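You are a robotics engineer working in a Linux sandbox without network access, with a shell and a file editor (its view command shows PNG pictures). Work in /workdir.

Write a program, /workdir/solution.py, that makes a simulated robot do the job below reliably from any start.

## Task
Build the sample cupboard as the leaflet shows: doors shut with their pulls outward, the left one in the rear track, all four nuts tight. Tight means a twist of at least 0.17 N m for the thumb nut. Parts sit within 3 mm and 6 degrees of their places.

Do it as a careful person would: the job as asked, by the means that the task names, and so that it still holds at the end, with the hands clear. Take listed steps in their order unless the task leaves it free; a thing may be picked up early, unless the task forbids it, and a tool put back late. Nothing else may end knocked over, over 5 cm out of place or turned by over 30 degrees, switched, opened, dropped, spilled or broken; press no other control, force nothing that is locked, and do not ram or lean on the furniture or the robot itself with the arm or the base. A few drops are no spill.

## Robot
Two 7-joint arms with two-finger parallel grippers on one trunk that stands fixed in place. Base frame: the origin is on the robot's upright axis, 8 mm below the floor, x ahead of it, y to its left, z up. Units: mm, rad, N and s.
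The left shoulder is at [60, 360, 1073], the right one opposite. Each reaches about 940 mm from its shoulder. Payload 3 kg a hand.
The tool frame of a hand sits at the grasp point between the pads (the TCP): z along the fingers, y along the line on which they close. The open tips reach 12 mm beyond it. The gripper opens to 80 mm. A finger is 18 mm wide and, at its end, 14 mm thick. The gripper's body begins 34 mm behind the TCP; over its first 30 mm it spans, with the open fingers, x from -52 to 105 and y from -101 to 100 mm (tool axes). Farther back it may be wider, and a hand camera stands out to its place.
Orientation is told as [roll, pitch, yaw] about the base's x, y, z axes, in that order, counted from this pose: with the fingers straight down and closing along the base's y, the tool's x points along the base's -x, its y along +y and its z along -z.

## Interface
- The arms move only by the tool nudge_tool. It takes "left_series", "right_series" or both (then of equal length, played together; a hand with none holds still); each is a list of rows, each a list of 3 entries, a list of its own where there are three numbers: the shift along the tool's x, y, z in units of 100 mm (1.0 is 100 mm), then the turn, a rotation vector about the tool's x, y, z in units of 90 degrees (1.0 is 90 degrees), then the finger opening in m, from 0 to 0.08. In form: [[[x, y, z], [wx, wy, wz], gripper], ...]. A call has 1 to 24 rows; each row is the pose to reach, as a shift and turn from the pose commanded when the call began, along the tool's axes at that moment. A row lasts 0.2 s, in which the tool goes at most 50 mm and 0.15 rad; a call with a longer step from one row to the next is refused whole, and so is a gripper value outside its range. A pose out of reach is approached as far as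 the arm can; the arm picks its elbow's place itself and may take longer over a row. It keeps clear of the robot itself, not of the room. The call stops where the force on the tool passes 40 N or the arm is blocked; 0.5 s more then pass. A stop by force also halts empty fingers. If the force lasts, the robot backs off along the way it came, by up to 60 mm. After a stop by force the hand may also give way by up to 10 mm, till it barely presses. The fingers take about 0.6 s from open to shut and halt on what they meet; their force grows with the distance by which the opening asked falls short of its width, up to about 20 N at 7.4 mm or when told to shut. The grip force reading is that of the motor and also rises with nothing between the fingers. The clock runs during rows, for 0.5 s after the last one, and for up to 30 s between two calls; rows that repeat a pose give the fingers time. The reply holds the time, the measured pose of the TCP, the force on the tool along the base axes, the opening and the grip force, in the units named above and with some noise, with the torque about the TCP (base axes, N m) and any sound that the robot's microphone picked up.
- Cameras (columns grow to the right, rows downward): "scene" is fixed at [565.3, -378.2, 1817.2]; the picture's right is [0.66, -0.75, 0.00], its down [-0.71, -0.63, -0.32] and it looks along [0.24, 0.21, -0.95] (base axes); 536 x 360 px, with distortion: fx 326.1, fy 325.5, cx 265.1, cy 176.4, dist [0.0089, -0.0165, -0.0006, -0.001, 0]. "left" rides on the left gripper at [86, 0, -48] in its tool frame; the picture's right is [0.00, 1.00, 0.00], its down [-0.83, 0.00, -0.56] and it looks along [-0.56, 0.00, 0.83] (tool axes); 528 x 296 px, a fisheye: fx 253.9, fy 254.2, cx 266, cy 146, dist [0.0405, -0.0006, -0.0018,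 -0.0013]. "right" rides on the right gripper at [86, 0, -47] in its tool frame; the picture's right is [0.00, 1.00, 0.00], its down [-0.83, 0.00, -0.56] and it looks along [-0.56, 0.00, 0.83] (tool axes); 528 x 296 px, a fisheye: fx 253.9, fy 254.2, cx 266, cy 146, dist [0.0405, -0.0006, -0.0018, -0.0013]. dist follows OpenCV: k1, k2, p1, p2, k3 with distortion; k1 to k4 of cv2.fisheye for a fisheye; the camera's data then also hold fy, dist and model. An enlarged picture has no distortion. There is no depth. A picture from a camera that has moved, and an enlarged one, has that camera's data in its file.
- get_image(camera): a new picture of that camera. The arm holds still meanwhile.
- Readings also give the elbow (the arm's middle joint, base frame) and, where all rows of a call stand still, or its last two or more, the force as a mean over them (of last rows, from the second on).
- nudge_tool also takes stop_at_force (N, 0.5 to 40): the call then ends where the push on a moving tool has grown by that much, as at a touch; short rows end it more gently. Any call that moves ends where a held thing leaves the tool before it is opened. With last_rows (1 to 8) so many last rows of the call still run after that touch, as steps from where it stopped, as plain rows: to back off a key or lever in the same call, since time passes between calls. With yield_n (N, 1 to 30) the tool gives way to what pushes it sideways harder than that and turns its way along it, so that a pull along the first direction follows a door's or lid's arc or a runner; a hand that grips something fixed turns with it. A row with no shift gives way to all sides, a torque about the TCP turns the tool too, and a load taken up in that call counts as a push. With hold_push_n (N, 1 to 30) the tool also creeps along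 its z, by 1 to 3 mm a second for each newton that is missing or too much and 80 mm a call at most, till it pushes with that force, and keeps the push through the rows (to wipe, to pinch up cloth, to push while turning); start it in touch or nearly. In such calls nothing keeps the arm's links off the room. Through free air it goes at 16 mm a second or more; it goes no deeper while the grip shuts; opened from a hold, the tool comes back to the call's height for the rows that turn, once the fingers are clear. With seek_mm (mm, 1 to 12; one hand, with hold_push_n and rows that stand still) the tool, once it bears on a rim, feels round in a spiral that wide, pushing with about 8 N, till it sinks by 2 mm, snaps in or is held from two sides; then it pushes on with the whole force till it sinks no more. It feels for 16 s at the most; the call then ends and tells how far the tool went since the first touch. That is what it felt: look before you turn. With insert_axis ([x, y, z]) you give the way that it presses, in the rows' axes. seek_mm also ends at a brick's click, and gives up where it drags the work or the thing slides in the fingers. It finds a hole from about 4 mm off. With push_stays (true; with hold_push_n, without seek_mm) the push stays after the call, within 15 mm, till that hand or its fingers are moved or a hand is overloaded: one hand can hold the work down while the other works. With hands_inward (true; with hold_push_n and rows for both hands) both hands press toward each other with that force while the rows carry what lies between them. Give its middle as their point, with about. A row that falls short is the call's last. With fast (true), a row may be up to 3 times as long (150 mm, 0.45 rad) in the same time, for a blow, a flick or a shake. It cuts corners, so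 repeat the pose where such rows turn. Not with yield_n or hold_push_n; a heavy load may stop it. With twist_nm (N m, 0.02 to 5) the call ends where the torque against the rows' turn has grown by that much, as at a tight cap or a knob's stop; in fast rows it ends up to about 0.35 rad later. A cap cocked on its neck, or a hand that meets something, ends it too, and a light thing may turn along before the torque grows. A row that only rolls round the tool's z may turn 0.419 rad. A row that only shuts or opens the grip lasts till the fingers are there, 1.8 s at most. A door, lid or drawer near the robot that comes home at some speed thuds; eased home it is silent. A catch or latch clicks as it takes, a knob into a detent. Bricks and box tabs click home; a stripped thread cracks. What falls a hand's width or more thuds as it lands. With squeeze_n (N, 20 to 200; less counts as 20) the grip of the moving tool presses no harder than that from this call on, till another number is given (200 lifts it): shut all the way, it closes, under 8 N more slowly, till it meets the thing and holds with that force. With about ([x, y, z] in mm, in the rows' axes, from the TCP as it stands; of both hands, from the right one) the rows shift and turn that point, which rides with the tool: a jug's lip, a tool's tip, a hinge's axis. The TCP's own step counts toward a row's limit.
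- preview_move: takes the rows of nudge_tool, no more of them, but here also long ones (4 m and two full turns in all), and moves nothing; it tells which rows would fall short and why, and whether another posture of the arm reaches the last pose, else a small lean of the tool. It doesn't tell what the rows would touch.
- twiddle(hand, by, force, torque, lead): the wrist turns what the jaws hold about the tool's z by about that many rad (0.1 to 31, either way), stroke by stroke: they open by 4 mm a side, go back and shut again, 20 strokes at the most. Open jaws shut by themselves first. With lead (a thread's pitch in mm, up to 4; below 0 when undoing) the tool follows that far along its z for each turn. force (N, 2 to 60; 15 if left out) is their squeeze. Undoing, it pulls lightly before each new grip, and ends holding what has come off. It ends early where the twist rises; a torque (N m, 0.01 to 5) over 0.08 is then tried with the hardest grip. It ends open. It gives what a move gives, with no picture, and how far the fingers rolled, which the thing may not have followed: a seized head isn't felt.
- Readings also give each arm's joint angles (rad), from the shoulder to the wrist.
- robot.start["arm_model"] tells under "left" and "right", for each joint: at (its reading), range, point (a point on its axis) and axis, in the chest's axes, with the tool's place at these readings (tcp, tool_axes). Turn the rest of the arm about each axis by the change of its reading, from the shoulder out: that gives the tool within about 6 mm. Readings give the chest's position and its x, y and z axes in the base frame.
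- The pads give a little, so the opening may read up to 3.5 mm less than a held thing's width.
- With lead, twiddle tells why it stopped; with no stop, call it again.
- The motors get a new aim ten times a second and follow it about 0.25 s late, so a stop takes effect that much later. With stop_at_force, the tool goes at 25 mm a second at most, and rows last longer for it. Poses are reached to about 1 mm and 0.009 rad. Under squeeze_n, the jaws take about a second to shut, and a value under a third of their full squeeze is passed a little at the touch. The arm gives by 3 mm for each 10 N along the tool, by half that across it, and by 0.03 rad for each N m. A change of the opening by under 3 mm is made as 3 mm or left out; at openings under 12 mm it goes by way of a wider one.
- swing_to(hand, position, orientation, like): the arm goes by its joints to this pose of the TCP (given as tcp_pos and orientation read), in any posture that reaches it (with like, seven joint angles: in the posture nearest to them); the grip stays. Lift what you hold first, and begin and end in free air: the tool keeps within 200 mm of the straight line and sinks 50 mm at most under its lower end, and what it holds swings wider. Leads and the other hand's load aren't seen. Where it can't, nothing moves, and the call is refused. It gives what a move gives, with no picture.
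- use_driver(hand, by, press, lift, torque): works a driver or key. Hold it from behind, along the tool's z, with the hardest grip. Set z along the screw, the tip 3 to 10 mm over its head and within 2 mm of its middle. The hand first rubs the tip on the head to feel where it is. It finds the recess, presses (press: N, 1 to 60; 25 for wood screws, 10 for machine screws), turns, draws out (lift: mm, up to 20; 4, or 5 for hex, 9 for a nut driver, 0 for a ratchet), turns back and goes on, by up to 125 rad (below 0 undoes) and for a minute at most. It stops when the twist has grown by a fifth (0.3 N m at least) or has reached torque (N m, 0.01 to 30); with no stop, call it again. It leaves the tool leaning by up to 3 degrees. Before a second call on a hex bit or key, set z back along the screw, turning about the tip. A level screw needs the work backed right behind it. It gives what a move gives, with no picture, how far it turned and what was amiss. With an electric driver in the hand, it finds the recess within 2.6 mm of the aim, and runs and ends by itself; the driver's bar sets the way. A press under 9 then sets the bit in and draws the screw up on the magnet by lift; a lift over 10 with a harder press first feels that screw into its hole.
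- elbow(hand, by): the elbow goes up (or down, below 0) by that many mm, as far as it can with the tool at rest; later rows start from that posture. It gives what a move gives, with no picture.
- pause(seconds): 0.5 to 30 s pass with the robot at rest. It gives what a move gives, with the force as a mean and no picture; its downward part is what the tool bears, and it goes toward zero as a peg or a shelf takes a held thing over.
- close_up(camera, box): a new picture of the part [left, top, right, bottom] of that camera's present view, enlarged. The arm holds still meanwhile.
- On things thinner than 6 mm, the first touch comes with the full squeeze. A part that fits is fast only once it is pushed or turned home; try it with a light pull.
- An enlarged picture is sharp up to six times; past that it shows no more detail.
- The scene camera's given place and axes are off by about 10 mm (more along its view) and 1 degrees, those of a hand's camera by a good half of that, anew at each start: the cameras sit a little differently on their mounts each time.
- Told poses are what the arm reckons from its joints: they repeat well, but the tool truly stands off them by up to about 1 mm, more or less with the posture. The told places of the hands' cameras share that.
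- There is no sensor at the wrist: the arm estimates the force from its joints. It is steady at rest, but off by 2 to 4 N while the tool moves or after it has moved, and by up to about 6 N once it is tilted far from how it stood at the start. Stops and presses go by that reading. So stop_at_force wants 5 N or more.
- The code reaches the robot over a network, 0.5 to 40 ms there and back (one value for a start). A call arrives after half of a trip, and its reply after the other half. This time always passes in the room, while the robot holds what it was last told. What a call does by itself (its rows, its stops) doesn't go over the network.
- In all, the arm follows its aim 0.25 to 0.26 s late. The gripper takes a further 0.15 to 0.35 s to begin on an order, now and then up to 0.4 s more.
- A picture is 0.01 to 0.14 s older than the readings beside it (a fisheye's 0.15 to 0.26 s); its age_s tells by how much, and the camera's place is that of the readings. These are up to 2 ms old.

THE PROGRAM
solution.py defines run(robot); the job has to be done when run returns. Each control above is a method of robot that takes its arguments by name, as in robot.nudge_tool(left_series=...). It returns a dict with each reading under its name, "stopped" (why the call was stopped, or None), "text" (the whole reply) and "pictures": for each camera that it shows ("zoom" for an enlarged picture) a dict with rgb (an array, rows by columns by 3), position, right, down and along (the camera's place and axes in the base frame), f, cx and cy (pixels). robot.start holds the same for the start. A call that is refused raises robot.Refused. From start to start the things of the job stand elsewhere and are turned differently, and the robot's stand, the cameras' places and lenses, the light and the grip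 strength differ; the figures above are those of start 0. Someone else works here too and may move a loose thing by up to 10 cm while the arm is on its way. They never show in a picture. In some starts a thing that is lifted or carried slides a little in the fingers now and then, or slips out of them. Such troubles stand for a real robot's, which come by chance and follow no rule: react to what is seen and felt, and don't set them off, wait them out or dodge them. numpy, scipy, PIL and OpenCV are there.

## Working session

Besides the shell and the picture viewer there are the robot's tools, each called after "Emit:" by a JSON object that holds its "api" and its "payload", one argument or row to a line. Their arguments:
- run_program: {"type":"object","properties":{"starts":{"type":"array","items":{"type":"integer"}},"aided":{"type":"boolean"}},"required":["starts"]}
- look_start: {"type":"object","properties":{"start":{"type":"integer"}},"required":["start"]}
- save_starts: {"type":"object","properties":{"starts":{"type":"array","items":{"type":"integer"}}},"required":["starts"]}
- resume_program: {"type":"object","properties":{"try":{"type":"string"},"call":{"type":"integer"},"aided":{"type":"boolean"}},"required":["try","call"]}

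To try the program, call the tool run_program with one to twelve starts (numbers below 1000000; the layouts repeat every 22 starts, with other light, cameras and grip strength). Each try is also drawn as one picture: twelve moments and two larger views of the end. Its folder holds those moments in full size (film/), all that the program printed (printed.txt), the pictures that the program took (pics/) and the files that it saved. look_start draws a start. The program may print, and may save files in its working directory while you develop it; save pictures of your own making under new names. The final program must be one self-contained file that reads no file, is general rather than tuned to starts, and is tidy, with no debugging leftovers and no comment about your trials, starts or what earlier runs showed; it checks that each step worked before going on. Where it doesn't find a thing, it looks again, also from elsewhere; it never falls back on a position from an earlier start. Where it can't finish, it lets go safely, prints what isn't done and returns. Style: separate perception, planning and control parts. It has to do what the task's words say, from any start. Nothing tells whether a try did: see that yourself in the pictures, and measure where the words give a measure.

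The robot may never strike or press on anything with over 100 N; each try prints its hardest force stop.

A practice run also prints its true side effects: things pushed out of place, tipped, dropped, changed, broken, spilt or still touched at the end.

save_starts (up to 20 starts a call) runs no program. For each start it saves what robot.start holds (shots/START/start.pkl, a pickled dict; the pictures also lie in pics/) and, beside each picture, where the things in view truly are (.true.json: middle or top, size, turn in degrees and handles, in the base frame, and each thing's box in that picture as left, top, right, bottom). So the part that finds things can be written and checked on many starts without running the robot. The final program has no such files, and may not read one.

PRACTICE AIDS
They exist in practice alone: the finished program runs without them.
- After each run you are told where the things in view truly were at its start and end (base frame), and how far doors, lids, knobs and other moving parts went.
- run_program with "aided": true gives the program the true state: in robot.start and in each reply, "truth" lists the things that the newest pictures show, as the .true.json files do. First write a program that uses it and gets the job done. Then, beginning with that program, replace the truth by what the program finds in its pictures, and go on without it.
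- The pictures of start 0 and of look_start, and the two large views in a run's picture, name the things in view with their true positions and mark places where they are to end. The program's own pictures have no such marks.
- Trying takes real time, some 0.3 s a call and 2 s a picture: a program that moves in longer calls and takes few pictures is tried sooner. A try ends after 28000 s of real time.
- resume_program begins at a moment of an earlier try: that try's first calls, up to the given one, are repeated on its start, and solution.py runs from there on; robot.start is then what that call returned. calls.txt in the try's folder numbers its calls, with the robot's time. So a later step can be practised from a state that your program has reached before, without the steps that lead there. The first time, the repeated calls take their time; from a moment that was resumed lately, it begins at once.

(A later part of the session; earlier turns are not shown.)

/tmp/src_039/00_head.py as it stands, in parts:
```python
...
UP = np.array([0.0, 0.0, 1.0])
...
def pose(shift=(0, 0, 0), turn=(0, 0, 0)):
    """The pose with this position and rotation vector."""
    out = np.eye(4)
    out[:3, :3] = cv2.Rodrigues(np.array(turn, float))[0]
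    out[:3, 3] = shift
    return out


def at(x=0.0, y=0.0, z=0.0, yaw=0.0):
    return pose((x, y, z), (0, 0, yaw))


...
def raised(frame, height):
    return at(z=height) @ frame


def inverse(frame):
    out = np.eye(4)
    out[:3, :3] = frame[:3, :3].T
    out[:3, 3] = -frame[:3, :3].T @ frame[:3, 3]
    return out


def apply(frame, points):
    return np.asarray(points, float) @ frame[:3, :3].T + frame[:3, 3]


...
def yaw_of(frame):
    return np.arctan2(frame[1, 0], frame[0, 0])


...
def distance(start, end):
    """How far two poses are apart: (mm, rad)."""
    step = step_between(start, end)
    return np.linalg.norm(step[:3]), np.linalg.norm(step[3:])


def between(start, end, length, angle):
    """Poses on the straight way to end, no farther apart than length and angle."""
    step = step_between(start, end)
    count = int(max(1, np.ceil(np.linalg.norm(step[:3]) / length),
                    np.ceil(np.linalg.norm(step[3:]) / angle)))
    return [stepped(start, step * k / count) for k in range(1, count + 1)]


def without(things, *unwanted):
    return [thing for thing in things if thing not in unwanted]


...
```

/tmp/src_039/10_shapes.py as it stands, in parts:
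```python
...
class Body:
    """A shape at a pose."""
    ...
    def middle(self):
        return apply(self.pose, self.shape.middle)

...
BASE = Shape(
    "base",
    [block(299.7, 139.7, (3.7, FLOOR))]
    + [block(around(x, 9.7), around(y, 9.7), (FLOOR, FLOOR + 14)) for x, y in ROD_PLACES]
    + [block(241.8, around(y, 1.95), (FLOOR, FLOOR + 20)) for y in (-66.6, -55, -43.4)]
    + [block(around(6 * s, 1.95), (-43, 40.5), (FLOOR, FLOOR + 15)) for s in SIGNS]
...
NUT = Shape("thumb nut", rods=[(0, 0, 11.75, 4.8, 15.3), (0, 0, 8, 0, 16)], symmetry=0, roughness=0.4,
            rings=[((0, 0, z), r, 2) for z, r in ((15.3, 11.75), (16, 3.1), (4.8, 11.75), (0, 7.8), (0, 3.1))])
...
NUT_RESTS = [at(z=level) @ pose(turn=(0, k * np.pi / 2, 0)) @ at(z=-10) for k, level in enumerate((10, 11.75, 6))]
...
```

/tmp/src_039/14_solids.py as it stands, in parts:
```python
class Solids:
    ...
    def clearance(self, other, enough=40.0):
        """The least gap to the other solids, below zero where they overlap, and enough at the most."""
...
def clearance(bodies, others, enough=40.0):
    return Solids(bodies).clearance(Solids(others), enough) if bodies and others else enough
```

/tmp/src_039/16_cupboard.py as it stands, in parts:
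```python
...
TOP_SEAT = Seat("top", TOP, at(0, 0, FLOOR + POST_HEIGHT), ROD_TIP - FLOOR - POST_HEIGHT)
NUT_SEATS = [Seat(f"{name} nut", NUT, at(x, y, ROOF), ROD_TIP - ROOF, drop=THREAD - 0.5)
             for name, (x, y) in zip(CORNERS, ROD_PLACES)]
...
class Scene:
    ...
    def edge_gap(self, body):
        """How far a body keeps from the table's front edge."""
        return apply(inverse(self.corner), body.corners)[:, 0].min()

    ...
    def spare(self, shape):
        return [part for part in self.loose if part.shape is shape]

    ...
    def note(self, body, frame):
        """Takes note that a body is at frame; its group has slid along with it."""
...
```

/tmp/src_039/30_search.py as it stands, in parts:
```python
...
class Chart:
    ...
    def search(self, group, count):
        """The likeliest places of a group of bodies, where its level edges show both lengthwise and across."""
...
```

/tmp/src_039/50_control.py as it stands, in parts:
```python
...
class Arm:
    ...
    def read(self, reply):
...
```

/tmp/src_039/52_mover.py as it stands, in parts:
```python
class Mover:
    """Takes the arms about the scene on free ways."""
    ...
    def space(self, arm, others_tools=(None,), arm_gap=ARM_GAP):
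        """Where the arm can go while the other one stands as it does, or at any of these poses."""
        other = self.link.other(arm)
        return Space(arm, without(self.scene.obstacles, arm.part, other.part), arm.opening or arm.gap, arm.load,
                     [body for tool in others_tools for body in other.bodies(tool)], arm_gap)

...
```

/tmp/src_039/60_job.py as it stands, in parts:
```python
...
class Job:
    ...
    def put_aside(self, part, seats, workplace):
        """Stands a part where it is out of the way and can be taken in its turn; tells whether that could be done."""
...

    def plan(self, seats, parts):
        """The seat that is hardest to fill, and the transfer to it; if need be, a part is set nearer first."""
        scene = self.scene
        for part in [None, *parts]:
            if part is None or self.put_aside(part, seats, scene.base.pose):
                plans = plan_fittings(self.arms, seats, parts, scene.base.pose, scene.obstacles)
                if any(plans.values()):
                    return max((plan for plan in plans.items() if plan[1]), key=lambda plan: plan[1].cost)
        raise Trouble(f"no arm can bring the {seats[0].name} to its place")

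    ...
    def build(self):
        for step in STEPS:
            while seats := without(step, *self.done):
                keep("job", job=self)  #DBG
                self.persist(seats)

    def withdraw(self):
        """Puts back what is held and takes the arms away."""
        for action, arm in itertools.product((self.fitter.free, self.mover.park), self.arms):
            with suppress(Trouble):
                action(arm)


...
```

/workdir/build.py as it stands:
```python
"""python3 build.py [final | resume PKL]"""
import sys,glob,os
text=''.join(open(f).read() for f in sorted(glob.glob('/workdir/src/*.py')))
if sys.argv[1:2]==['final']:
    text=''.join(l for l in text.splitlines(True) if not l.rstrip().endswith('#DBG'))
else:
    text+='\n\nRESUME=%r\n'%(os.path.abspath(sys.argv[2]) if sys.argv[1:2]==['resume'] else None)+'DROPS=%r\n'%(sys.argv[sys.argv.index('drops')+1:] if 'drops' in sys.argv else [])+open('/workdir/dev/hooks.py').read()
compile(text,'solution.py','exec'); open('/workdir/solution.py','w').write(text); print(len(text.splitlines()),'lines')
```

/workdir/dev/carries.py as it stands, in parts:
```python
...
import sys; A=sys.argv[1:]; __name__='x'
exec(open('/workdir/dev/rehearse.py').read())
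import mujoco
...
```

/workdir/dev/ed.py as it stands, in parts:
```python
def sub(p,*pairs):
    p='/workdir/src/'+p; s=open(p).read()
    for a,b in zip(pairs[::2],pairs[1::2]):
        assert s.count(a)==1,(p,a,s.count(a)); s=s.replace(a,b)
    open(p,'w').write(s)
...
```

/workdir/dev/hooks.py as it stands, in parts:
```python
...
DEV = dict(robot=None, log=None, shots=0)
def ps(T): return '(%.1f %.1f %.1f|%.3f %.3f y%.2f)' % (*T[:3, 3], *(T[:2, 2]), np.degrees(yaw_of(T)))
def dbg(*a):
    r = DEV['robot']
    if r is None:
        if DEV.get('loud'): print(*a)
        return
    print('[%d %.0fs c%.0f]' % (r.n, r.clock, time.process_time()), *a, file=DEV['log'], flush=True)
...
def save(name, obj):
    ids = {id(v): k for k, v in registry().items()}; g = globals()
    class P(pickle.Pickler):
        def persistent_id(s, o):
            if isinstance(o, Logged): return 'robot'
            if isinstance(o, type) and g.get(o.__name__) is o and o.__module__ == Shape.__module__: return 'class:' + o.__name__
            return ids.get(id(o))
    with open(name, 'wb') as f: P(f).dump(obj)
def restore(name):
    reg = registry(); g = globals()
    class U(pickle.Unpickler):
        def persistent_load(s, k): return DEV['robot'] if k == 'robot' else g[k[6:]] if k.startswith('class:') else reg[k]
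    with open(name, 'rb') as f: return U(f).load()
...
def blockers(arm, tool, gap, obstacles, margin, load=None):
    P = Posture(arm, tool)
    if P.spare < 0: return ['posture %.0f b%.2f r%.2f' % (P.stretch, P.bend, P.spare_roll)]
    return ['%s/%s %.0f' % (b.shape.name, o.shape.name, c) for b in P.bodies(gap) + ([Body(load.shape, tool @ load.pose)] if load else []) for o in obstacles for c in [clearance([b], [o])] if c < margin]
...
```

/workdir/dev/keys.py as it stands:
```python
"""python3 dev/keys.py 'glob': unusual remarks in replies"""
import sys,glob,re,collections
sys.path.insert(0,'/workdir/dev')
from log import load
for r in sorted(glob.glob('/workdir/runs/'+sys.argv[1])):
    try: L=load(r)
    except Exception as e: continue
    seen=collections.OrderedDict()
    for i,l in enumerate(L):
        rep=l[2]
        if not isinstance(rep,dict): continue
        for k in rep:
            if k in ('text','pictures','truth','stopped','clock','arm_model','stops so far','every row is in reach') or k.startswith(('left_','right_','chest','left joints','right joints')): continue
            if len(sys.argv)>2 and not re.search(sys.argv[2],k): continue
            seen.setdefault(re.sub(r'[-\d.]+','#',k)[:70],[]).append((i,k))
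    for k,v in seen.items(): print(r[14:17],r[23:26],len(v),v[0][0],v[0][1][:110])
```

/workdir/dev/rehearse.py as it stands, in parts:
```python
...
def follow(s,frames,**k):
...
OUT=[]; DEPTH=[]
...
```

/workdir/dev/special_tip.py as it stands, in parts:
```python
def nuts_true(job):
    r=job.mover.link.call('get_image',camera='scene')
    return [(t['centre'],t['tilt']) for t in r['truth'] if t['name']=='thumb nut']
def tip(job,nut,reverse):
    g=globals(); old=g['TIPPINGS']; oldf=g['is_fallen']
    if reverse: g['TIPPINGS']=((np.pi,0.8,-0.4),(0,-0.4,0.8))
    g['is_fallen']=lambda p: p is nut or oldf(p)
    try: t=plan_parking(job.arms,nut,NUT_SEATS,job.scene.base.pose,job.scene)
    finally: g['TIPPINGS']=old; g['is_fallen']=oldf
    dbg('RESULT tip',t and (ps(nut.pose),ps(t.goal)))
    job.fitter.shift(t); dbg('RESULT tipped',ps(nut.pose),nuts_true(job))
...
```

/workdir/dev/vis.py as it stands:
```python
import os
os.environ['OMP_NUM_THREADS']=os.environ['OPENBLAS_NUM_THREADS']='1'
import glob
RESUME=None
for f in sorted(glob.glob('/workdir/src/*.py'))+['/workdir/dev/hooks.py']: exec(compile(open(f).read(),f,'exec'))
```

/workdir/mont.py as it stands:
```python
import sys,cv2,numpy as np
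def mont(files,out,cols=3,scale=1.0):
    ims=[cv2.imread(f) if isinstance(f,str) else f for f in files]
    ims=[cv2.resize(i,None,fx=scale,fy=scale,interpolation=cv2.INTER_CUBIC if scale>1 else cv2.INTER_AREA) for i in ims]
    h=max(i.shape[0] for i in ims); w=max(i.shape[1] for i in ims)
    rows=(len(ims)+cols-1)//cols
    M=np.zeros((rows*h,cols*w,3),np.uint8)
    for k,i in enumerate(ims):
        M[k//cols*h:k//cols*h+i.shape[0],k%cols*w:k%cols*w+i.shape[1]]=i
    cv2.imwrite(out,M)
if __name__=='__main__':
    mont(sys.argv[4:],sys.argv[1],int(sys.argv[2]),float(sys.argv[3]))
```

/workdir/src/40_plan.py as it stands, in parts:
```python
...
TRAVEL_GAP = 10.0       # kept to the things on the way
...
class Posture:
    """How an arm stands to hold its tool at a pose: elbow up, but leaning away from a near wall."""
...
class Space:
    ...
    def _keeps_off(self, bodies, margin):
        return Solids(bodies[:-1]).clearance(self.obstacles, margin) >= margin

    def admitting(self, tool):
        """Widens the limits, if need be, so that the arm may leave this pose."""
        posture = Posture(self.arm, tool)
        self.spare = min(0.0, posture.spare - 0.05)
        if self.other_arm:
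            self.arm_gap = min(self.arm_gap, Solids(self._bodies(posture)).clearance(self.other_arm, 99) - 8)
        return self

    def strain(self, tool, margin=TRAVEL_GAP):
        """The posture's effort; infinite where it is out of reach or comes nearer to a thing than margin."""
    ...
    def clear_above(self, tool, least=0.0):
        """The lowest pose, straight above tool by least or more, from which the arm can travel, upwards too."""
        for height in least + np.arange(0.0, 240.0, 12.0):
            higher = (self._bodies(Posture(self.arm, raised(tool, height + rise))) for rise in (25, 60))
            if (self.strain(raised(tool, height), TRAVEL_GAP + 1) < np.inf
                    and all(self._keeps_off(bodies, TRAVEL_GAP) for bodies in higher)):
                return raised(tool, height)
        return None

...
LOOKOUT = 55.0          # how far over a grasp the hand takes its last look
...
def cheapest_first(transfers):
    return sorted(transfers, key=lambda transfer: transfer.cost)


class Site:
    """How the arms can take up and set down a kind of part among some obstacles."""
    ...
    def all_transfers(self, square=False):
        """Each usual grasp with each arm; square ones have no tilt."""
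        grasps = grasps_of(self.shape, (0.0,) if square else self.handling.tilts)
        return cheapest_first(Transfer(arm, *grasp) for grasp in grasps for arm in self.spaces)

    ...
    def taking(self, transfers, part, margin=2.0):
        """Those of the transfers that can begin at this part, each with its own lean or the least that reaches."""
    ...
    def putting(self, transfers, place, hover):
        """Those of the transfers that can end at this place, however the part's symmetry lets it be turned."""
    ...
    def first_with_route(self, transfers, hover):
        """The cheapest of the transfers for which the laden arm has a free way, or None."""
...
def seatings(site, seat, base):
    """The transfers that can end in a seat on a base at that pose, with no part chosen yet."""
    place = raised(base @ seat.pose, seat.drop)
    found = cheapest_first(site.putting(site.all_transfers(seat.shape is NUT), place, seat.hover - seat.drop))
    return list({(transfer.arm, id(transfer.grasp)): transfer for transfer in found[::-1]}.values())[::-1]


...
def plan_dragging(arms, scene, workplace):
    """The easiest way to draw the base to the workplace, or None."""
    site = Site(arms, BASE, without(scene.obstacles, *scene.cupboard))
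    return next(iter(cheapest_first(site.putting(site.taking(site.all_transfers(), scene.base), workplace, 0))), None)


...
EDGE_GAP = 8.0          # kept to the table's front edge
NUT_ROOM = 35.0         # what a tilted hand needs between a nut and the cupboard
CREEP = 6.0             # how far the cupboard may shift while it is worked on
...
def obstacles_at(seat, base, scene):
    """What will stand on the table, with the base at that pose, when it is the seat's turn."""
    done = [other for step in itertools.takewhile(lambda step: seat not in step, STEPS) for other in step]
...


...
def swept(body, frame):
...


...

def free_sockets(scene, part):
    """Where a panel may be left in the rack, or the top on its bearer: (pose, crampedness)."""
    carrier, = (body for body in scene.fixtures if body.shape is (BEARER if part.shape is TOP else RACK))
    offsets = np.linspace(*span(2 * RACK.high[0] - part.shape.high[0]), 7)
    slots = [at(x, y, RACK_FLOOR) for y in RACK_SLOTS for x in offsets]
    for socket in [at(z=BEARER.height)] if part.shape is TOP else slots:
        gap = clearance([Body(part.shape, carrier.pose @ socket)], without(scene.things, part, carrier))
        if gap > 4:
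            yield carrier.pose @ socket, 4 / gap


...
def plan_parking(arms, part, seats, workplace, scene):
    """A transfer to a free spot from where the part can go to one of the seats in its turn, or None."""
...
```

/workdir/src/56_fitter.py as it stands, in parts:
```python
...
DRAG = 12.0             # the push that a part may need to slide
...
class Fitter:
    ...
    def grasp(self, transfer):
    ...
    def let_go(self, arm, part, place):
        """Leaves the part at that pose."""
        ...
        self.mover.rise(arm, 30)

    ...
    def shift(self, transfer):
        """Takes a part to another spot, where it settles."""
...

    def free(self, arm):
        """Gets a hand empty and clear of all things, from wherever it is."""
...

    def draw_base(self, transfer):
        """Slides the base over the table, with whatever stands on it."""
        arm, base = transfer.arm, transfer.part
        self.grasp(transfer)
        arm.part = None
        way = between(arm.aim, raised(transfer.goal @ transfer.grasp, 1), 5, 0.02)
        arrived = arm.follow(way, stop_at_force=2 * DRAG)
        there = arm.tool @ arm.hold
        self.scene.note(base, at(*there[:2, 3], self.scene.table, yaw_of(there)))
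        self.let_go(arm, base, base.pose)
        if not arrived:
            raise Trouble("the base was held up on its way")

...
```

```bash
cd /workdir; cat > /tmp/e.py <<'E'
exec(open('/workdir/dev/ed.py').read())
sub('40_plan.py','''    """The easiest way to draw the base to the workplace, or None."""
    site = Site(arms, BASE, without(scene.obstacles, *scene.cupboard))
    return next(iter(cheapest_first(site.putting(site.taking(site.all_transfers(), scene.base), workplace, 0))), None)
''','''    """The easiest way to draw the base to the workplace, by the top if that is on; or None."""
    part = scene.fitted.get(TOP_SEAT, scene.base)
    place = workplace @ inverse(scene.base.pose) @ part.pose
    site = Site(arms, part.shape, without(scene.obstacles, *scene.cupboard))
    return next(iter(cheapest_first(site.putting(site.taking(site.all_transfers(), part), place, 0))), None)
''','''NUT_ROOM = 35.0 ''','''OVERHANG = 30.0         # how far the cupboard may stand over it at a pinch
NUT_ROOM = 35.0 ''','''def free_sockets(scene, part):
''','''def plan_retreat(arms, scene, nut, seat):
    """A way to draw the cupboard clear of a nut at its foot, with the nut's seat still in reach; or None."""
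    def room(frame):
        return clearance([Body(BASE, frame)], [nut], 1.5 * NUT_ROOM)

    base, others = scene.base, without(scene.obstacles, *scene.cupboard, scene.room[0])
    frames = [base.pose @ at(x, y) for x in range(-100, 101, 10) for y in range(-50, 51, 10)]
    for frame in sorted(frames, key=lambda frame: distance(base.pose, frame)[0] / 4 - room(frame)):
        if (room(frame) > room(base.pose) + 8 and scene.edge_gap(Body(BASE, frame)) > -OVERHANG
                and clearance(swept(base, frame), others) >= clearance([base], others, 6)
                and seatings(Site(arms, NUT, obstacles_at(seat, frame, scene)), seat, frame)):
            return plan_dragging(arms, scene, frame)
    return None


def free_sockets(scene, part):
''')
sub('56_fitter.py','''        """Slides the base over the table, with whatever stands on it."""
        arm, base = transfer.arm, transfer.part
        self.grasp(transfer)
        arm.part = None
        way = between(arm.aim, raised(transfer.goal @ transfer.grasp, 1), 5, 0.02)
        arrived = arm.follow(way, stop_at_force=2 * DRAG)
        there = arm.tool @ arm.hold
        self.scene.note(base, at(*there[:2, 3], self.scene.table, yaw_of(there)))
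        self.let_go(arm, base, base.pose)
''','''        """Slides the base over the table with whatever stands on it; by the top, it is lifted so as not to tip."""
        arm, part, base = transfer.arm, transfer.part, self.scene.base
        self.grasp(transfer)
        arm.part, goal = None, raised(transfer.goal @ transfer.grasp, 1)
        stops = [arm.aim, goal] if part is base else [arm.aim, raised(arm.aim, 7), raised(goal, 6), goal]
        way = [frame for leg in zip(stops, stops[1:]) for frame in between(*leg, 5, 0.02)]
        arrived = arm.follow(way, stop_at_force=2 * DRAG)
        there = arm.tool @ arm.hold @ inverse(part.pose) @ base.pose
        self.scene.note(base, at(*there[:2, 3], self.scene.table, yaw_of(there)))
        self.let_go(arm, part, part.pose)
''')
sub('60_job.py','''    def plan(self, seats, parts):
''','''    def fetch(self, part, seats):
        """Puts a part aside that can't go to a seat from where it is; the cupboard may make way for its last nut."""
        scene = self.scene
        while not self.put_aside(part, seats, scene.base.pose):
            transfer = scene.loose == [part] and plan_retreat(self.arms, scene, part, seats[0])
            if not transfer:
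                return False
            self.fitter.draw_base(transfer)
        return True

    def plan(self, seats, parts):
''','''if part is None or self.put_aside(part, seats, scene.base.pose):''','''if part is None or self.fetch(part, seats):''')
E
python3 /tmp/e.py; cat > dev/nutzone.py <<'E'
import sys; A=sys.argv[1:]; __name__='x'
exec(open('/workdir/dev/rehearse.py').read())
np.seterr(all='ignore')
def cases(n,seed):
    R=np.random.default_rng(seed); runs=sorted(glob.glob('runs/039_*'))
    for k in range(n):
        job=restore(sorted(glob.glob(R.choice(runs)+'/job_*'))[-1])['job']; s=job.scene
        nut=s.spare(NUT)[0]; rest=k%3
        while True:
            nut.pose=s.base.pose@at(R.uniform(-230,230),R.uniform(-150,150),0,R.uniform(-3,3))@NUT_RESTS[rest]
            c=clearance([nut],[s.base],99)
            if 0.5<c<40 and clearance([nut],without(s.things,nut))>0.5 and s.edge_gap(nut)>0: break
        yield k,rest,c,job,nut
ATTEMPTS=2
for k,rest,c,job,nut in cases(18,int(A[0])):
    if A[1:] and str(k) not in A[1:]: continue
    s=job.scene; t=time.time(); OUT.clear(); p=np.int32(apply(inverse(s.base.pose),nut.middle)[:2]); r='ok'; DEV['loud']=bool(A[1:])
    try: job.build()
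    except Trouble as e: r='FAIL'; save('/tmp/Fz%s_%d.pkl'%(A[0],k),dict(job=job))
    print(k,rest,int(c),r,int(time.time()-t),p,' '.join(o[:18] for o in OUT),flush=True)
E
(timeout 2700 python3 dev/nutzone.py 1 > /tmp/z1.txt 2>&1 &); (timeout 2700 python3 dev/nutzone.py 2 > /tmp/z2.txt 2>&1 &); sleep 560;  cat /tmp/z1.txt /tmp/z2.txt | cut -c1-150
```

```text
0 0 5 FAIL 54 [-168  -29] top:l0.0 TROUBLE no arm can TROUBLE no arm can
1 1 15 FAIL 108 [-176   35] top:l0.0 TROUBLE no arm can TROUBLE no arm can
2 2 2 ok 24 [84 86] top:r0.0 thum:r0.9 thum:r0.3 thum:r0.0
3 0 26 ok 7 [163 108] thum:r0.8 thum:r0.0
4 1 23 ok 24 [100 102] thum:r1.2 thum:l1.5 thum:r0.0
5 2 31 ok 49 [150 115] top:l0.0 thum:r0.4 thum:l0.3 thum:r0.2 thum:r0.0
6 0 8 ok 25 [60 93] top:r0.0 thum:r0.5 thum:r0.0
7 1 12 ok 49 [-172  -36] top:l0.0 thum:r2.2 thum:l0.5 thum:r0.2
8 2 32 ok 58 [-194   -3] top:l0.0 top:l0.0 thum:l1.3 thum:l0.2 thum:l0.4 thum:l0.3
9 0 6 ok 26 [-168    1] top:r0.0 thum:l0.9 thum:l0.5
10 1 12 ok 39 [47 90] top:r0.0 thum:r0.5 thum:r0.2 thum:r0.0
11 2 3 FAIL 30 [-51  87] top:r0.0 thum:r0.2 TROUBLE the right  thum:r0.8 TROUBLE the right 
12 0 17 ok 18 [-19 101] thum:r1.0 thum:r0.0
13 1 34 ok 20 [195  51] thum:l1.1 thum:l1.0 thum:r0.1
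0 0 21 ok 24 [  28 -104] top:r0.0 thum:r1.2 thum:r0.2
1 1 21 ok 20 [179  84] thum:r1.4 thum:r1.3 thum:r0.1
2 2 25 ok 30 [-181  -89] top:r0.0 thum:r0.1 thum:r0.3 thum:r0.2 thum:r0.2
3 0 20 ok 19 [ 82 104] thum:r1.4 thum:r0.0
4 1 37 ok 22 [-29 116] thum:l0.5 thum:l0.2 thum:l0.1
5 2 35 ok 12 [-20 119] thum:r0.4 thum:r0.3 thum:r0.2
6 0 7 ok 25 [-42 -91] top:l0.0 thum:l1.8 thum:l0.0
7 1 19 ok 28 [170  89] top:r0.0 thum:r0.4 thum:r0.9 thum:r0.5
8 2 14 ok 26 [140  97] thum:r1.5 thum:l0.5 thum:r0.9 thum:r0.0
9 0 12 ok 36 [176  17] top:r0.0 thum:r1.1 thum:r0.1
10 1 1 ok 41 [-161  -33] top:r0.0 thum:r2.1 thum:r0.4 thum:r0.0
11 2 30 ok 9 [108 114] thum:r0.2 thum:l0.6 thum:r0.0
12 0 35 ok 8 [ -5 117] thum:r0.6 thum:r0.0
13 1 38 ok 46 [197 -45] top:l0.0 thum:r1.3 thum:l0.2 thum:l0.2
14 2 13 ok 28 [-88  96] thum:l1.4 thum:l0.5 thum:r0.2 thum:l0.0
15 0 17 ok 23 [128 101] thum:r1.0 thum:r0.0
16 1 3 ok 44 [-26 -84] top:l0.0 thum:r1.2 thum:l0.3 thum:r0.0
17 2 8 ok 39 [170 -26] top:r0.0 thum:l0.2 thum:r0.8 thum:r0.5 thum:l0.0
```

```bash
cd /workdir; tail -4 /tmp/z1.txt | cut -c1-150; sed -i 's/frames = \[base.pose @ at(x, y) for x in range(-100, 101, 10) for y in range(-50, 51, 10)\]/frames = [base.pose @ at(*shift) for shift in itertools.product(range(-120, 121, 10), repeat=2)]/' src/40_plan.py; grep -n "range(-120, 121" src/40_plan.py; (timeout 500 python3 dev/nutzone.py 1 0 1 > /tmp/z1b.txt 2>&1 &); timeout 500 python3 dev/nutzone.py 1 11 2>&1 | cut -c1-170 | grep -vE "gripped|lifted" | head -30; sleep 100; grep -E "^[0-9]+ [0-2] " /tmp/z1b.txt | cut -c1-170
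```

```text
14 2 19 ok 34 [-183   -7] top:r0.0 thum:l0.3 thum:r0.9 thum:r0.2 thum:r0.0
15 0 11 ok 19 [-92  94] top:l0.0 thum:l0.3 thum:l0.2
16 1 29 ok 15 [105 111] thum:r1.0 thum:r0.7 thum:r0.0
17 2 5 ok 20 [-12  90] top:r0.0 thum:r0.2 thum:l0.7 thum:r0.0
554:    frames = [base.pose @ at(*shift) for shift in itertools.product(range(-120, 121, 10), repeat=2)]
18 take top right 0.0 (0.0 0.0 37.5|0.000 0.000 y180.00) 0
23 aside (607.6 -22.8 750.4|0.000 -0.000 y119.99) (698.8 -86.7 749.3|0.100 0.927 y-175.93)
23 take thumb nut right 0.17 (-0.4 0.9 -0.3|-0.174 0.349 y-63.53) -7
27 TROUBLE the right arm has no free way advance>fill>plan>fetch>put_aside>shift>take>grasp>go_over>go
34 aside (607.6 -22.8 750.4|0.000 -0.000 y119.99) (694.6 -126.5 749.3|0.100 0.927 y-164.48)
34 take thumb nut right 0.76 (-0.7 0.7 -0.3|-0.288 0.262 y-42.35) -7
35 TROUBLE the right arm has no free way advance>fill>plan>fetch>put_aside>shift>set_down>go_over>go
11 2 3 FAIL 34 [-51  87] top:r0.0 thum:r0.2 TROUBLE the right  thum:r0.8 TROUBLE the right 
0 0 5 ok 28 [-168  -29] top:l0.0 thum:r1.2 thum:l0.0
1 1 15 FAIL 101 [-176   35] top:l0.0 TROUBLE no arm can TROUBLE no arm can
```

```bash
cd /workdir; cat > /tmp/a.py <<'E'
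import sys; sys.argv=['x','1','11']
src=open('/workdir/dev/nutzone.py').read().replace("ATTEMPTS=2",'''ATTEMPTS=2
_go=Mover.go
def go(m,arm,*goals):
    try: return _go(m,arm,*goals)
    except Trouble:
        sp=m.space(arm).admitting(arm.aim); a,b=arm.aim,goals[0]; obs=without(m.scene.obstacles,arm.part)
        for n,f in (('start',a),('end',b)):
            P=Posture(arm,f); print('##',n,ps(f),round(P.stretch),round(P.roll,2),sp.strain(f))
            for h in (20,60,100,140,180,220): print('##  ',h,blockers(arm,raised(f,h),arm.opening or arm.gap,obs,10,arm.load)[:3])
        raise
Mover.go=go
''')
exec(src)
E
timeout 500 python3 /tmp/a.py | grep "##" | cut -c1-150
```

```text
## start (485.3 -61.6 947.9|-0.000 -0.000 y-96.16) 439 -0.07 0.0
##   20 []
##   60 []
##   100 []
##   140 []
##   180 []
##   220 []
## end (608.6 -22.8 805.7|-0.389 -0.024 y3.52) 636 -2.0 0.0
##   20 ['palm/top 10']
##   60 []
##   100 []
##   140 []
##   180 []
##   220 []
## start (608.5 -23.1 780.7|-0.371 0.118 y-17.66) 621 -1.76 0.0
##   20 []
##   60 []
##   100 []
##   140 []
##   180 []
##   220 []
## end (694.6 -126.4 777.4|0.077 0.713 y83.84) 579 1.71 0.0
##   20 []
##   60 []
##   100 []
##   140 []
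##   180 []
##   220 []
```

```bash
cd /workdir; cat > /tmp/e.py <<'E'
exec(open('/workdir/dev/ed.py').read())
sub('40_plan.py','for rise in (25, 60))','for rise in (15, 35, 60))','all(self._keeps_off(bodies, TRAVEL_GAP) for bodies in higher)','all(self._keeps_off(bodies, TRAVEL_GAP + 1) for bodies in higher)')
E
python3 /tmp/e.py; cat dev/special_tip.py; cat > dev/special.py <<'E'
def special(job):
    s=job.scene; nut,=s.spare(NUT)
    site=Site(job.arms,NUT,without(s.obstacles,nut))
    t=site.first_with_route(site.putting(cheapest_first(site.taking(site.all_transfers(),nut))[:40],s.base.pose@at(30,128),LOOKOUT),LOOKOUT)
    job.fitter.shift(t)
    job.fitter.draw_base(plan_dragging(job.arms,s,s.base.pose@at(0,40)))
    dbg('SET UP',clearance([nut],[s.base]),ps(s.base.pose))
    job.build(); job.withdraw()
E
python3 build.py resume runs/041_start227/job_1300.pkl
```

```text
def nuts_true(job):
    r=job.mover.link.call('get_image',camera='scene')
    return [(t['centre'],t['tilt']) for t in r['truth'] if t['name']=='thumb nut']
def tip(job,nut,reverse):
    g=globals(); old=g['TIPPINGS']; oldf=g['is_fallen']
    if reverse: g['TIPPINGS']=((np.pi,0.8,-0.4),(0,-0.4,0.8))
    g['is_fallen']=lambda p: p is nut or oldf(p)
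    try: t=plan_parking(job.arms,nut,NUT_SEATS,job.scene.base.pose,job.scene)
    finally: g['TIPPINGS']=old; g['is_fallen']=oldf
    dbg('RESULT tip',t and (ps(nut.pose),ps(t.goal)))
    job.fitter.shift(t); dbg('RESULT tipped',ps(nut.pose),nuts_true(job))
def special(job):
    sc=job.scene; true=np.array([c for c,_ in nuts_true(job)])
    nuts=[n for n in sc.spare(NUT) if np.linalg.norm(true-n.middle,axis=1).min()<10]
    for nut,n in zip(nuts,(1,2)):
        try:
            for k in range(n): tip(job,nut,k==1)
        except Trouble as e:
            dbg('RESULT trouble',e)
            for a in job.arms: job.fitter.free(a)
    job.build(); job.withdraw()
3124 lines
```

Emit:
{"api": "resume_program", "payload": {
  "try": "041_start227",
  "call": 1300,
  "aided": true
}}

```text
start 227: the program ran to its end; ended at 2164 s after 197 calls; force stops 0; side effects: none; picture: runs/042_start227/film.png
truly, at the start (base frame, mm): cupboard base middle [627.0, 83.0, 827.0], turned -77.0 degrees; corner post middle [585.0, -166.0, 819.0], turned -71.0 degrees; corner post middle [642.0, -146.0, 819.0], turned -71.0 degrees; corner post middle [699.0, -126.0, 819.0], turned -71.0 degrees; corner post middle [755.0, -107.0, 819.0], turned -71.0 degrees; back panel middle [592.0, 455.0, 816.0], turned -62.0 degrees; side panel middle [515.0, 323.0, 816.0], turned -62.0 degrees; sliding door middle [453.0, 451.0, 814.0], turned -62.0 degrees; side panel middle [570.0, 352.0, 816.0], turned -62.0 degrees; sliding door middle [508.0, 480.0, 814.0], turned -62.0 degrees; divider panel middle [442.0, 340.0, 785.0], turned -62.0 degrees; lipped shelf middle [753.0, 129.0, 754.0], turned -80.0 degrees; cupboard top middle [711.0, -289.0, 775.0], turned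 -173.0 degrees; thumb nut middle [485.0, 212.0, 750.0], turned 128.0 degrees; thumb nut middle [477.0, 150.0, 750.0], turned -124.0 degrees; thumb nut middle [496.0, 92.0, 750.0], turned 72.0 degrees
truly, at the end (base frame, mm): cupboard base middle [521.0, 56.0, 827.0], turned -78.0 degrees; corner post middle [547.0, 199.0, 823.0], turned 12.0 degrees; corner post middle [496.0, -87.0, 823.0], turned -77.0 degrees; corner post middle [439.0, 176.0, 823.0], turned 12.0 degrees; corner post middle [604.0, -65.0, 823.0], turned -78.0 degrees; back panel middle [575.0, 67.0, 823.0], turned -78.0 degrees; side panel middle [494.0, 182.0, 823.0], turned 12.0 degrees; sliding door middle [474.0, -13.0, 823.0], turned 102.0 degrees; side panel middle [549.0, -70.0, 823.0], turned -168.0 degrees; sliding door middle [461.0, 101.0, 823.0], turned -78.0 degrees; divider panel middle [521.0, 56.0, 792.0], turned -168.0 degrees; lipped shelf middle [522.0, 55.0, 839.0], turned -78.0 degrees; cupboard top middle [522.0, 57.0, 907.0], turned -78.0 degrees; thumb nut middle [546.0, 200.0, 906.0], turned -61.0 degrees; thumb nut middle [604.0, -64.0, 906.0], turned -25.0 degrees; thumb nut middle [496.0, -88.0, 906.0], turned 24.0 degrees
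```

```bash
cd /workdir; W=140 dev/d 042_start227 | grep -vE "align|twist" | head -32; python3 dev/keys.py '042*' 'lean|ram|touch|struck|heard' | head; cat dev/calls.py; python3 dev/calls.py 042_start227 22 62 | cut -c1-150 | grep nudge
```

```text
1300 take thumb nut left 0.5 (-0.1 -0.4 12.0|-0.029 -0.147 y78.75) 0
1304 measured thumb nut 0.8 [0.55 -2.18 0.59 0.06 0.02 0.]
1308 gripped 24.2 [-0.8 0.4 -2.5]
1309 lifted 24.2 [1.6 0.3 -1.4]
1315 sunk 0.5 [1.4 1. 5.1] [-0.12 0.46 0.05]
1318 take top left 0.0 (0.0 0.0 37.5|0.000 0.000 y0.00) 0
1322 measured top 0.81 [1.08 -1.17 -0.69 -0.09 4.26 9.89]
1326 gripped 13.8 [-1. 0. -0.5]
1329 SET UP 6.232266023672906 (567.4 69.2 742.4|0.000 0.000 y-77.35)
1329 take top left 0.0 (0.0 0.0 37.5|0.000 0.000 y0.00) 0
1333 measured top 0.81 [-0.49 1.23 0.6 -1.66 -5.25 -3.22]
1337 gripped 13.8 [0. 1. -0.8]
1340 aside (660.0 58.2 743.1|0.000 0.000 y102.44) (732.7 65.1 742.4|0.000 0.000 y-167.35)
1340 take thumb nut left 0.18 (0.1 -0.4 12.0|0.029 -0.147 y101.25) 0
1344 measured thumb nut 0.82 [0.97 0.39 0.65 0.05 0.02 -0.]
1348 gripped 22.7 [1. 1.7 0.3]
1349 lifted 22.7 [2.5 2.9 -0.3]
1354 sunk 1.9 [-0.3 0.3 0.8] [-0.24 0.09 0.03]
1357 == rear left nut
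1357 take thumb nut left 0.0 (0.0 0.0 12.0|0.000 0.000 y101.25) 0
1361 measured thumb nut 0.77 [-0.83 2.26 1.18 0.02 -0.03 0.]
1365 gripped 22.7 [1.2 1.7 2.]
1366 lifted 22.7 [0.8 0.2 -0.6]
1371 station right 60 1.0 8
1376 station right 120 1.1 7
1380 tracked 0.82 [3.52 1.45 0.44 0.46 -0.7 -2.45]
1380 adjusted 0.84 0.88 [0.19 -0.15 0.09 0.95 0.06 -0.68]
1380 held [-1.73 2.66 -0.42 -44.28 -4.37 0.1]
1380 facing False
1388 enter [0 0] -6.5 [1.3 2.5 -0.1]
1389 sunk 0.3 [1.7 1.2 0.2] [-0.19 0.44 0.03]
1394 tracked 0.62 [0.22 0.27 -2.29 -0.6 -3.45 1.72]
import sys; sys.path.insert(0,'/workdir/dev')
from log import load
import numpy as np
np.set_printoptions(precision=2,suppress=True,linewidth=220)
L=load('runs/'+sys.argv[1]); a,b=int(sys.argv[2]),int(sys.argv[3])
for i in range(a,min(b+1,len(L))):
    n,kw,r=L[i]
    if not isinstance(r,dict): print(i,n,'REFUSED',r); continue
    side=kw.get('hand') or kw.get('camera') or ('left' if 'left_series' in kw else 'right')
    ex={k:v for k,v in r.items() if k not in ('text','pictures','truth','clock') and not k.startswith(('left_','right_','chest')) and v is not None}
    k2={k:(len(v) if 'series' in k else v) for k,v in kw.items() if k not in('box',)}
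    if n in('close_up','pause') and '-a' not in sys.argv: continue
    print(i,'%.1f'%r.get('clock',0),n[:7],k2,*[r.get(side+'_'+k) for k in ('tcp_pos','orientation','contact_force','finger_gap')+(('joint angles','elbow') if '-j' in sys.argv else ())],ex)
    if '-t' in sys.argv: print(r['text'])
23 1874.1 nudge_t {'left_series': 1} [528.3, 58.8, 970.4] [-0.005, 0.005, -1.342] [0.6, 1.2, -0.5] 44.3 {"left joints allow a turn about the tool's z 
24 1876.4 nudge_t {'left_series': 9, 'stop_at_force': 12.0} [528.3, 58.4, 925.3] [-0.005, 0.005, -1.342] [1.4, 0.9, -0.4] 44.3 {"left joints allow a t
25 1877.9 nudge_t {'left_series': 3} [527.8, 58.3, 925.0] [-0.005, 0.005, -1.342] [-0.8, 0.1, -0.5] 13.8 {"left joints allow a turn about the tool's z
26 1878.6 nudge_t {'left_series': 1} [527.8, 58.3, 925.0] [-0.005, 0.005, -1.344] [-1.0, 0.0, -0.5] 13.8 {"left joints allow a turn about the tool's z
27 1881.7 nudge_t {'left_series': 13, 'stop_at_force': 24.0} [567.8, 69.2, 926.5] [-0.002, 0.004, -1.35] [0.7, 1.6, -13.7] 13.8 {"left joints allow a 
28 1883.2 nudge_t {'left_series': 3} [567.8, 69.1, 926.6] [-0.002, 0.004, -1.35] [1.1, 0.6, 0.9] 27.8 {"left joints allow a turn about the tool's z of
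29 1884.1 nudge_t {'left_series': 2} [567.7, 69.0, 956.8] [-0.002, 0.002, -1.35] [1.5, 1.9, -0.1] 27.8 {"left joints allow a turn about the tool's z o
31 1903.5 nudge_t {'left_series': 3} [567.6, 69.3, 979.7] [-0.002, 0.004, -1.35] [1.2, 2.1, 0.9] 43.8 {"left joints allow a turn about the tool's z of
34 1905.5 nudge_t {'left_series': 1} [568.9, 70.7, 969.7] [-0.002, 0.004, -1.35] [0.9, 0.8, -0.7] 43.8 {"left joints allow a turn about the tool's z o
35 1907.8 nudge_t {'left_series': 9, 'stop_at_force': 12.0} [568.8, 70.2, 924.8] [-0.002, 0.004, -1.35] [1.0, 0.9, -1.4] 43.8 {"left joints allow a tu
36 1909.3 nudge_t {'left_series': 3} [568.8, 70.2, 924.8] [-0.002, 0.004, -1.352] [0.3, 0.9, -0.9] 13.8 {"left joints allow a turn about the tool's z 
37 1910.0 nudge_t {'left_series': 1} [568.8, 70.2, 924.8] [-0.002, 0.004, -1.352] [0.0, 1.0, -0.8] 13.8 {"left joints allow a turn about the tool's z 
38 1913.5 nudge_t {'left_series': 15, 'stop_at_force': 24.0} [519.1, 58.6, 925.3] [-0.002, 0.005, -1.35] [1.2, 1.7, -13.3] 13.9 {"left joints allow a 
39 1915.2 nudge_t {'left_series': 3} [519.2, 58.6, 925.3] [-0.002, 0.005, -1.35] [2.1, 0.3, -1.9] 27.8 {"left joints allow a turn about the tool's z o
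40 1916.3 nudge_t {'left_series': 3} [518.7, 58.8, 954.6] [-0.002, 0.005, -1.35] [1.4, 1.4, -1.6] 27.8 {"left joints allow a turn about the tool's z o
42 1923.4 nudge_t {'left_series': 14} [660.4, 58.7, 810.3] [-0.002, -0.148, -2.723] [1.7, 0.7, -0.2] 41.9 {"left joints allow a turn about the tool's 
45 1925.4 nudge_t {'left_series': 1} [659.8, 59.2, 800.5] [-0.002, -0.148, -2.723] [0.4, 1.5, -1.0] 41.9 {"left joints allow a turn about the tool's z
46 1927.7 nudge_t {'left_series': 9, 'stop_at_force': 12.0} [660.0, 59.6, 755.9] [-0.002, -0.148, -2.723] [1.3, 1.5, 0.3] 41.9 {"left joints allow a t
47 1929.2 nudge_t {'left_series': 3} [659.4, 58.9, 756.0] [-0.002, -0.148, -2.723] [0.8, 1.7, 0.7] 22.7 {"left joints allow a turn about the tool's z 
48 1929.9 nudge_t {'left_series': 1} [659.4, 58.9, 755.9] [-0.002, -0.148, -2.723] [1.0, 1.7, 0.3] 22.7 {"left joints allow a turn about the tool's z 
49 1931.8 nudge_t {'left_series': 7, 'stop_at_force': 24.0} [659.7, 59.4, 785.4] [-0.002, -0.148, -2.723] [2.5, 2.9, -0.3] 22.7 {"left joints allow a 
50 1932.5 nudge_t {'left_series': 1} [659.8, 59.4, 785.4] [-0.002, -0.148, -2.723] [2.3, 2.9, -0.3] 22.7 {"left joints allow a turn about the tool's z
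52 1936.1 nudge_t {'left_series': 15} [732.8, 65.7, 781.4] [0.0, -0.154, -1.157] [0.0, 3.7, -2.0] 22.7 {"left joints allow a turn about the tool's z o
53 1938.0 nudge_t {'left_series': 7, 'stop_at_force': 12.0} [732.4, 65.9, 756.2] [-0.002, -0.152, -1.149] [1.4, 1.5, -0.1] 22.7 {"left joints allow a 
54 1939.5 nudge_t {'left_series': 5, 'stop_at_force': 6.0} [733.0, 65.2, 756.2] [-0.002, -0.152, -1.149] [-0.3, 0.3, 0.8] 22.7 {'stopped': "stopped in
55 1940.3 nudge_t {'left_series': 1} [732.8, 65.2, 757.0] [-0.002, -0.152, -1.149] [0.4, 0.4, 0.2] 22.7 {"left joints allow a turn about the tool's z 
56 1941.6 nudge_t {'left_series': 3} [732.8, 65.2, 757.0] [-0.002, -0.152, -1.149] [0.5, 0.6, 0.4] 37.7 {"left joints allow a turn about the tool's z 
57 1942.7 nudge_t {'left_series': 3} [732.5, 65.8, 787.3] [-0.002, -0.152, -1.149] [1.7, 1.8, -0.7] 37.7 {"left joints allow a turn about the tool's z
59 1945.3 nudge_t {'left_series': 3} [732.2, 65.7, 809.7] [0.002, 0.003, -1.155] [1.8, 0.7, -0.2] 41.8 {"left joints allow a turn about the tool's z o
62 1947.3 nudge_t {'left_series': 1} [733.9, 62.9, 801.0] [0.002, 0.003, -1.155] [-0.9, 1.6, 0.7] 41.8 {"left joints allow a turn about the tool's z o
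```

```bash
cd /workdir; cat > /tmp/e.py <<'E'
exec(open('/workdir/dev/ed.py').read())
sub('56_fitter.py','''        arm.part, goal = None, raised(transfer.goal @ transfer.grasp, 1)
        stops = [arm.aim, goal] if part is base else [arm.aim, raised(arm.aim, 7), raised(goal, 6), goal]
''','''        arm.part, goal = None, transfer.goal @ transfer.grasp
        stops = [arm.aim, raised(goal, 1)] if part is base else [arm.aim, raised(arm.aim, 5), raised(goal, 5), goal]
''')
E
python3 /tmp/e.py; mv dev/special.py dev/special_retreat.py; sed '/^def special/,$d' dev/special_tip.py > dev/special.py; cat >> dev/special.py <<'E'
def skewed(job,nut,lo,hi,tlo):
    g=globals(); ot,oe=g['tippings'],g['extractions']
    g['tippings']=lambda arms,n: [] if n is nut else ot(arms,n)
    g['extractions']=lambda arms,n: (t for t in oe(arms,n) if lo<np.degrees(np.arcsin(min(1,abs(t.grasp[2,1]))))<hi and np.arccos(-(t.poise@t.grasp)[2,2])>tlo)
    try: t=plan_parking(job.arms,nut,NUT_SEATS,job.scene.base.pose,job.scene)
    finally: g['tippings'],g['extractions']=ot,oe
    dbg('RESULT skew',lo,t and (ps(nut.pose),ps(t.goal)))
    job.fitter.shift(t); dbg('RESULT done',nuts_true(job))
def special(job):
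    sc=job.scene; nut=sc.spare(NUT)[0]
    tip(job,nut,False)
    for lo,hi,tlo in ((80,91,0),(20,30,0),(40,50,0),(60,70,0),(0,15,.7),(75,91,.65)):
        try: skewed(job,nut,lo,hi,tlo)
        except Trouble as e:
            dbg('RESULT trouble',e)
            for a in job.arms: job.fitter.free(a)
            if isinstance(e,Missing): job.scout.search(nut)
    job.build(); job.withdraw()
E
python3 build.py resume runs/041_start227/job_1300.pkl
```

```text
3124 lines
```

Emit:
{"api": "resume_program", "payload": {
  "try": "041_start227",
  "call": 1300,
  "aided": true
}}

```text
start 227: the program ran to its end; ended at 2274 s after 276 calls; force stops 0; side effects: none; picture: runs/043_start227/film.png
truly, at the start (base frame, mm): cupboard base middle [627.0, 83.0, 827.0], turned -77.0 degrees; corner post middle [585.0, -166.0, 819.0], turned -71.0 degrees; corner post middle [642.0, -146.0, 819.0], turned -71.0 degrees; corner post middle [699.0, -126.0, 819.0], turned -71.0 degrees; corner post middle [755.0, -107.0, 819.0], turned -71.0 degrees; back panel middle [592.0, 455.0, 816.0], turned -62.0 degrees; side panel middle [515.0, 323.0, 816.0], turned -62.0 degrees; sliding door middle [453.0, 451.0, 814.0], turned -62.0 degrees; side panel middle [570.0, 352.0, 816.0], turned -62.0 degrees; sliding door middle [508.0, 480.0, 814.0], turned -62.0 degrees; divider panel middle [442.0, 340.0, 785.0], turned -62.0 degrees; lipped shelf middle [753.0, 129.0, 754.0], turned -80.0 degrees; cupboard top middle [711.0, -289.0, 775.0], turned -173.0 degrees; thumb nut middle [485.0, 212.0, 750.0], turned 128.0 degrees; thumb nut middle [477.0, 150.0, 750.0], turned -124.0 degrees; thumb nut middle [496.0, 92.0, 750.0], turned 72.0 degrees
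truly, at the end (base frame, mm): cupboard base middle [529.0, 60.0, 827.0], turned -77.0 degrees; corner post middle [553.0, 203.0, 823.0], turned 13.0 degrees; corner post middle [505.0, -84.0, 823.0], turned -77.0 degrees; corner post middle [445.0, 179.0, 823.0], turned 12.0 degrees; corner post middle [612.0, -60.0, 823.0], turned -78.0 degrees; side panel middle [501.0, 185.0, 823.0], turned 13.0 degrees; sliding door middle [482.0, -9.0, 823.0], turned 103.0 degrees; side panel middle [558.0, -66.0, 823.0], turned -168.0 degrees; sliding door middle [468.0, 104.0, 823.0], turned -77.0 degrees; cupboard top middle [529.0, 61.0, 907.0], turned -77.0 degrees; thumb nut middle [553.0, 204.0, 906.0], turned -157.0 degrees; thumb nut middle [612.0, -60.0, 906.0], turned -25.0 degrees; thumb nut middle [505.0, -84.0, 906.0], turned 24.0 degrees; thumb nut middle [445.0, 179.0, 906.0], turned 31.0 degrees
```

```bash
cd /workdir; W=130 dev/d 043_start227 "RESULT (skew|trouble)|gripped|lifted|measured|SLIP|TROUBLE|found" | head -48
```

```text
1304 measured thumb nut 0.77 [1.57 -3.3 0.57 0.08 -0.02 -0.]
1308 gripped 23.2 [0.4 0.9 -1.8]
1309 lifted 23.2 [1. 1.9 -3.1]
1325 RESULT skew 80 ('(721.6 445.9 754.1|0.538 0.843 y-81.28)', '(710.0 443.1 754.1|0.538 0.843 y57.44)')
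1329 measured thumb nut 0.74 [-0.23 1.26 17.99 3115.1 -0. -0.01]
1329 RESULT trouble the thumb nut lies another way than supposed
1333 RESULT skew 20 ('(730.3 461.7 754.4|-0.516 -0.857 y-106.98)', '(717.3 452.1 754.1|0.977 0.215 y12.44)')
1341 measured thumb nut 0.84 [-0.75 1.04 -1.3 18.77 0.05 -0.]
1345 gripped 25.0 [1. 2.2 -0.9]
1346 lifted 25.0 [1.7 1.4 -0.1]
1357 RESULT skew 40 ('(717.3 452.1 754.1|0.977 0.215 y12.44)', '(705.6 449.4 754.1|0.977 0.215 y12.44)')
1361 measured thumb nut 0.79 [-0.6 0.35 0.52 -5.13 0.07 0.]
1365 gripped 23.9 [0.5 1.3 0.3]
1366 lifted 23.9 [2.3 1.2 -0.7]
1375 RESULT skew 60 ('(705.6 449.4 754.1|0.977 0.215 y12.44)', '(698.3 440.3 754.1|0.538 0.843 y57.44)')
1379 measured thumb nut 0.75 [-0.63 -0.94 1.73 -68.51 -0.11 -0.]
1383 gripped 15.8 [1.3 0.5 1.]
1384 lifted 15.8 [1.4 2.5 0.7]
1393 RESULT skew 0 ('(698.3 440.3 754.1|0.538 0.843 y57.44)', '(686.6 437.6 754.1|0.538 0.843 y57.44)')
1397 measured thumb nut 0.71 [-0.43 -0.47 2.6 350.56 0.12 0.]
1397 RESULT trouble the thumb nut lies another way than supposed
1401 RESULT skew 75 ('(700.1 442.3 754.6|0.795 0.607 y-133.19)', '(698.3 440.3 754.1|0.538 0.843 y57.44)')
1405 measured thumb nut 0.74 [0.38 0.69 -0.03 15.48 -0. -0.]
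1409 gripped 15.8 [3. 1.1 3.]
1410 lifted 15.8 [1.5 1.3 1.1]
1425 measured thumb nut 0.74 [-1.16 -1.42 4.73 -239.1 -0.03 0.]
1429 gripped 22.4 [1.3 1.5 -1.5]
1430 lifted 22.4 [2. 0.6 -1.3]
1444 measured thumb nut 0.77 [-3.36 -1.44 1.09 0.05 -0.03 0.]
1448 gripped 23.8 [0.2 0.8 0.1]
1449 lifted 23.8 [1.2 1.7 -0.9]
```

```bash
cd /workdir; mv dev/special.py dev/special_skew.py; cat > /tmp/a.py <<'E'
import sys; A=sys.argv[1:]; __name__='x'
exec(open('/workdir/dev/rehearse.py').read())
for yaw in map(float,A):
    job=restore('runs/041_start227/job_0073.pkl')['job']; s=job.scene; t=time.time(); OUT.clear()
    nut=min(s.spare(NUT),key=lambda n:np.hypot(*(n.middle[:2]-(485,212)))); nut.pose=at(497,202,s.table,yaw)@NUT_RESTS[1]; r='ok'
    try: job.build()
    except Trouble as e: r='FAIL'
    print(yaw,r,int(time.time()-t),' '.join(o[:18] for o in OUT),flush=True)
E
(timeout 570 python3 /tmp/a.py -1.4 -2.0 > /tmp/z1.txt 2>&1 &); timeout 570 python3 /tmp/a.py -1.7 -1.1 2>&1 | cut -c1-330; sleep 20; cut -c1-330 /tmp/z1.txt
```

```text
-1.7 ok 142 thum:l0.8 thum:l0.4 thum:l1.3 thum:l1.6 thum:l0.4 base:l0.2 corn:r0.7 corn:l0.7 corn:r0.2 corn:r0.2 back:l0.1 side:l0.8 side:l0.6 divi:l2.1 shel:l0.3 door:l0.8 door:l1.0 [147,379,254] top:r0.1 thum:l0.1 thum:l0.1 thum:l0.1 thum:l0.1
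-1.1 ok 139 thum:l0.8 thum:l0.4 thum:l1.3 thum:l1.6 thum:l0.2 base:l0.2 corn:r0.7 corn:l0.7 corn:r0.2 corn:r0.2 back:l0.1 side:l0.8 side:l0.6 divi:l2.1 shel:l0.3 door:l0.8 door:l1.0 [147,379,254] top:r0.1 thum:l0.1 thum:l0.1 thum:l0.1 thum:l0.1
-1.4 ok 145 thum:l0.8 thum:l0.4 thum:l1.3 thum:l2.0 thum:l0.2 base:l0.2 corn:r0.7 corn:l0.7 corn:r0.2 corn:r0.2 back:l0.1 side:l0.8 side:l0.6 divi:l2.1 shel:l0.3 door:l0.8 door:l1.0 [147,379,254] top:r0.1 thum:l0.1 thum:l0.1 thum:l0.1 thum:l0.1
-2.0 ok 139 thum:l0.8 thum:l0.4 thum:l1.3 thum:l1.3 thum:l0.2 base:l0.2 corn:r0.7 corn:l0.7 corn:r0.2 corn:r0.2 back:l0.1 side:l0.8 side:l0.6 divi:l2.1 shel:l0.3 door:l0.8 door:l1.0 [147,379,254] top:r0.1 thum:l0.1 thum:l0.1 thum:l0.1 thum:l0.1
```

```bash
cd /workdir; cat dev/all.sh; python3 build.py; cp -r src /tmp/src_044; (bash dev/all.sh > /tmp/all.txt 2>&1 &)
```

```text
cd /workdir; timeout 1500 python3 dev/rehearse.py $(seq 110 120) > /tmp/r1 2>&1 & timeout 1500 python3 dev/rehearse.py $(seq 121 131) > /tmp/r2 2>&1; wait
cat /tmp/r1 /tmp/r2 | sed -E 's/[a-z]+:[lr]0\.[0-7] //g; s/thum:/n/g; s/corn:/p/g; s/\.[0-9]( |\()/ /g'; python3 mont.py /tmp/a.png 4 0.85 /tmp/map1*.png
3124 lines
```

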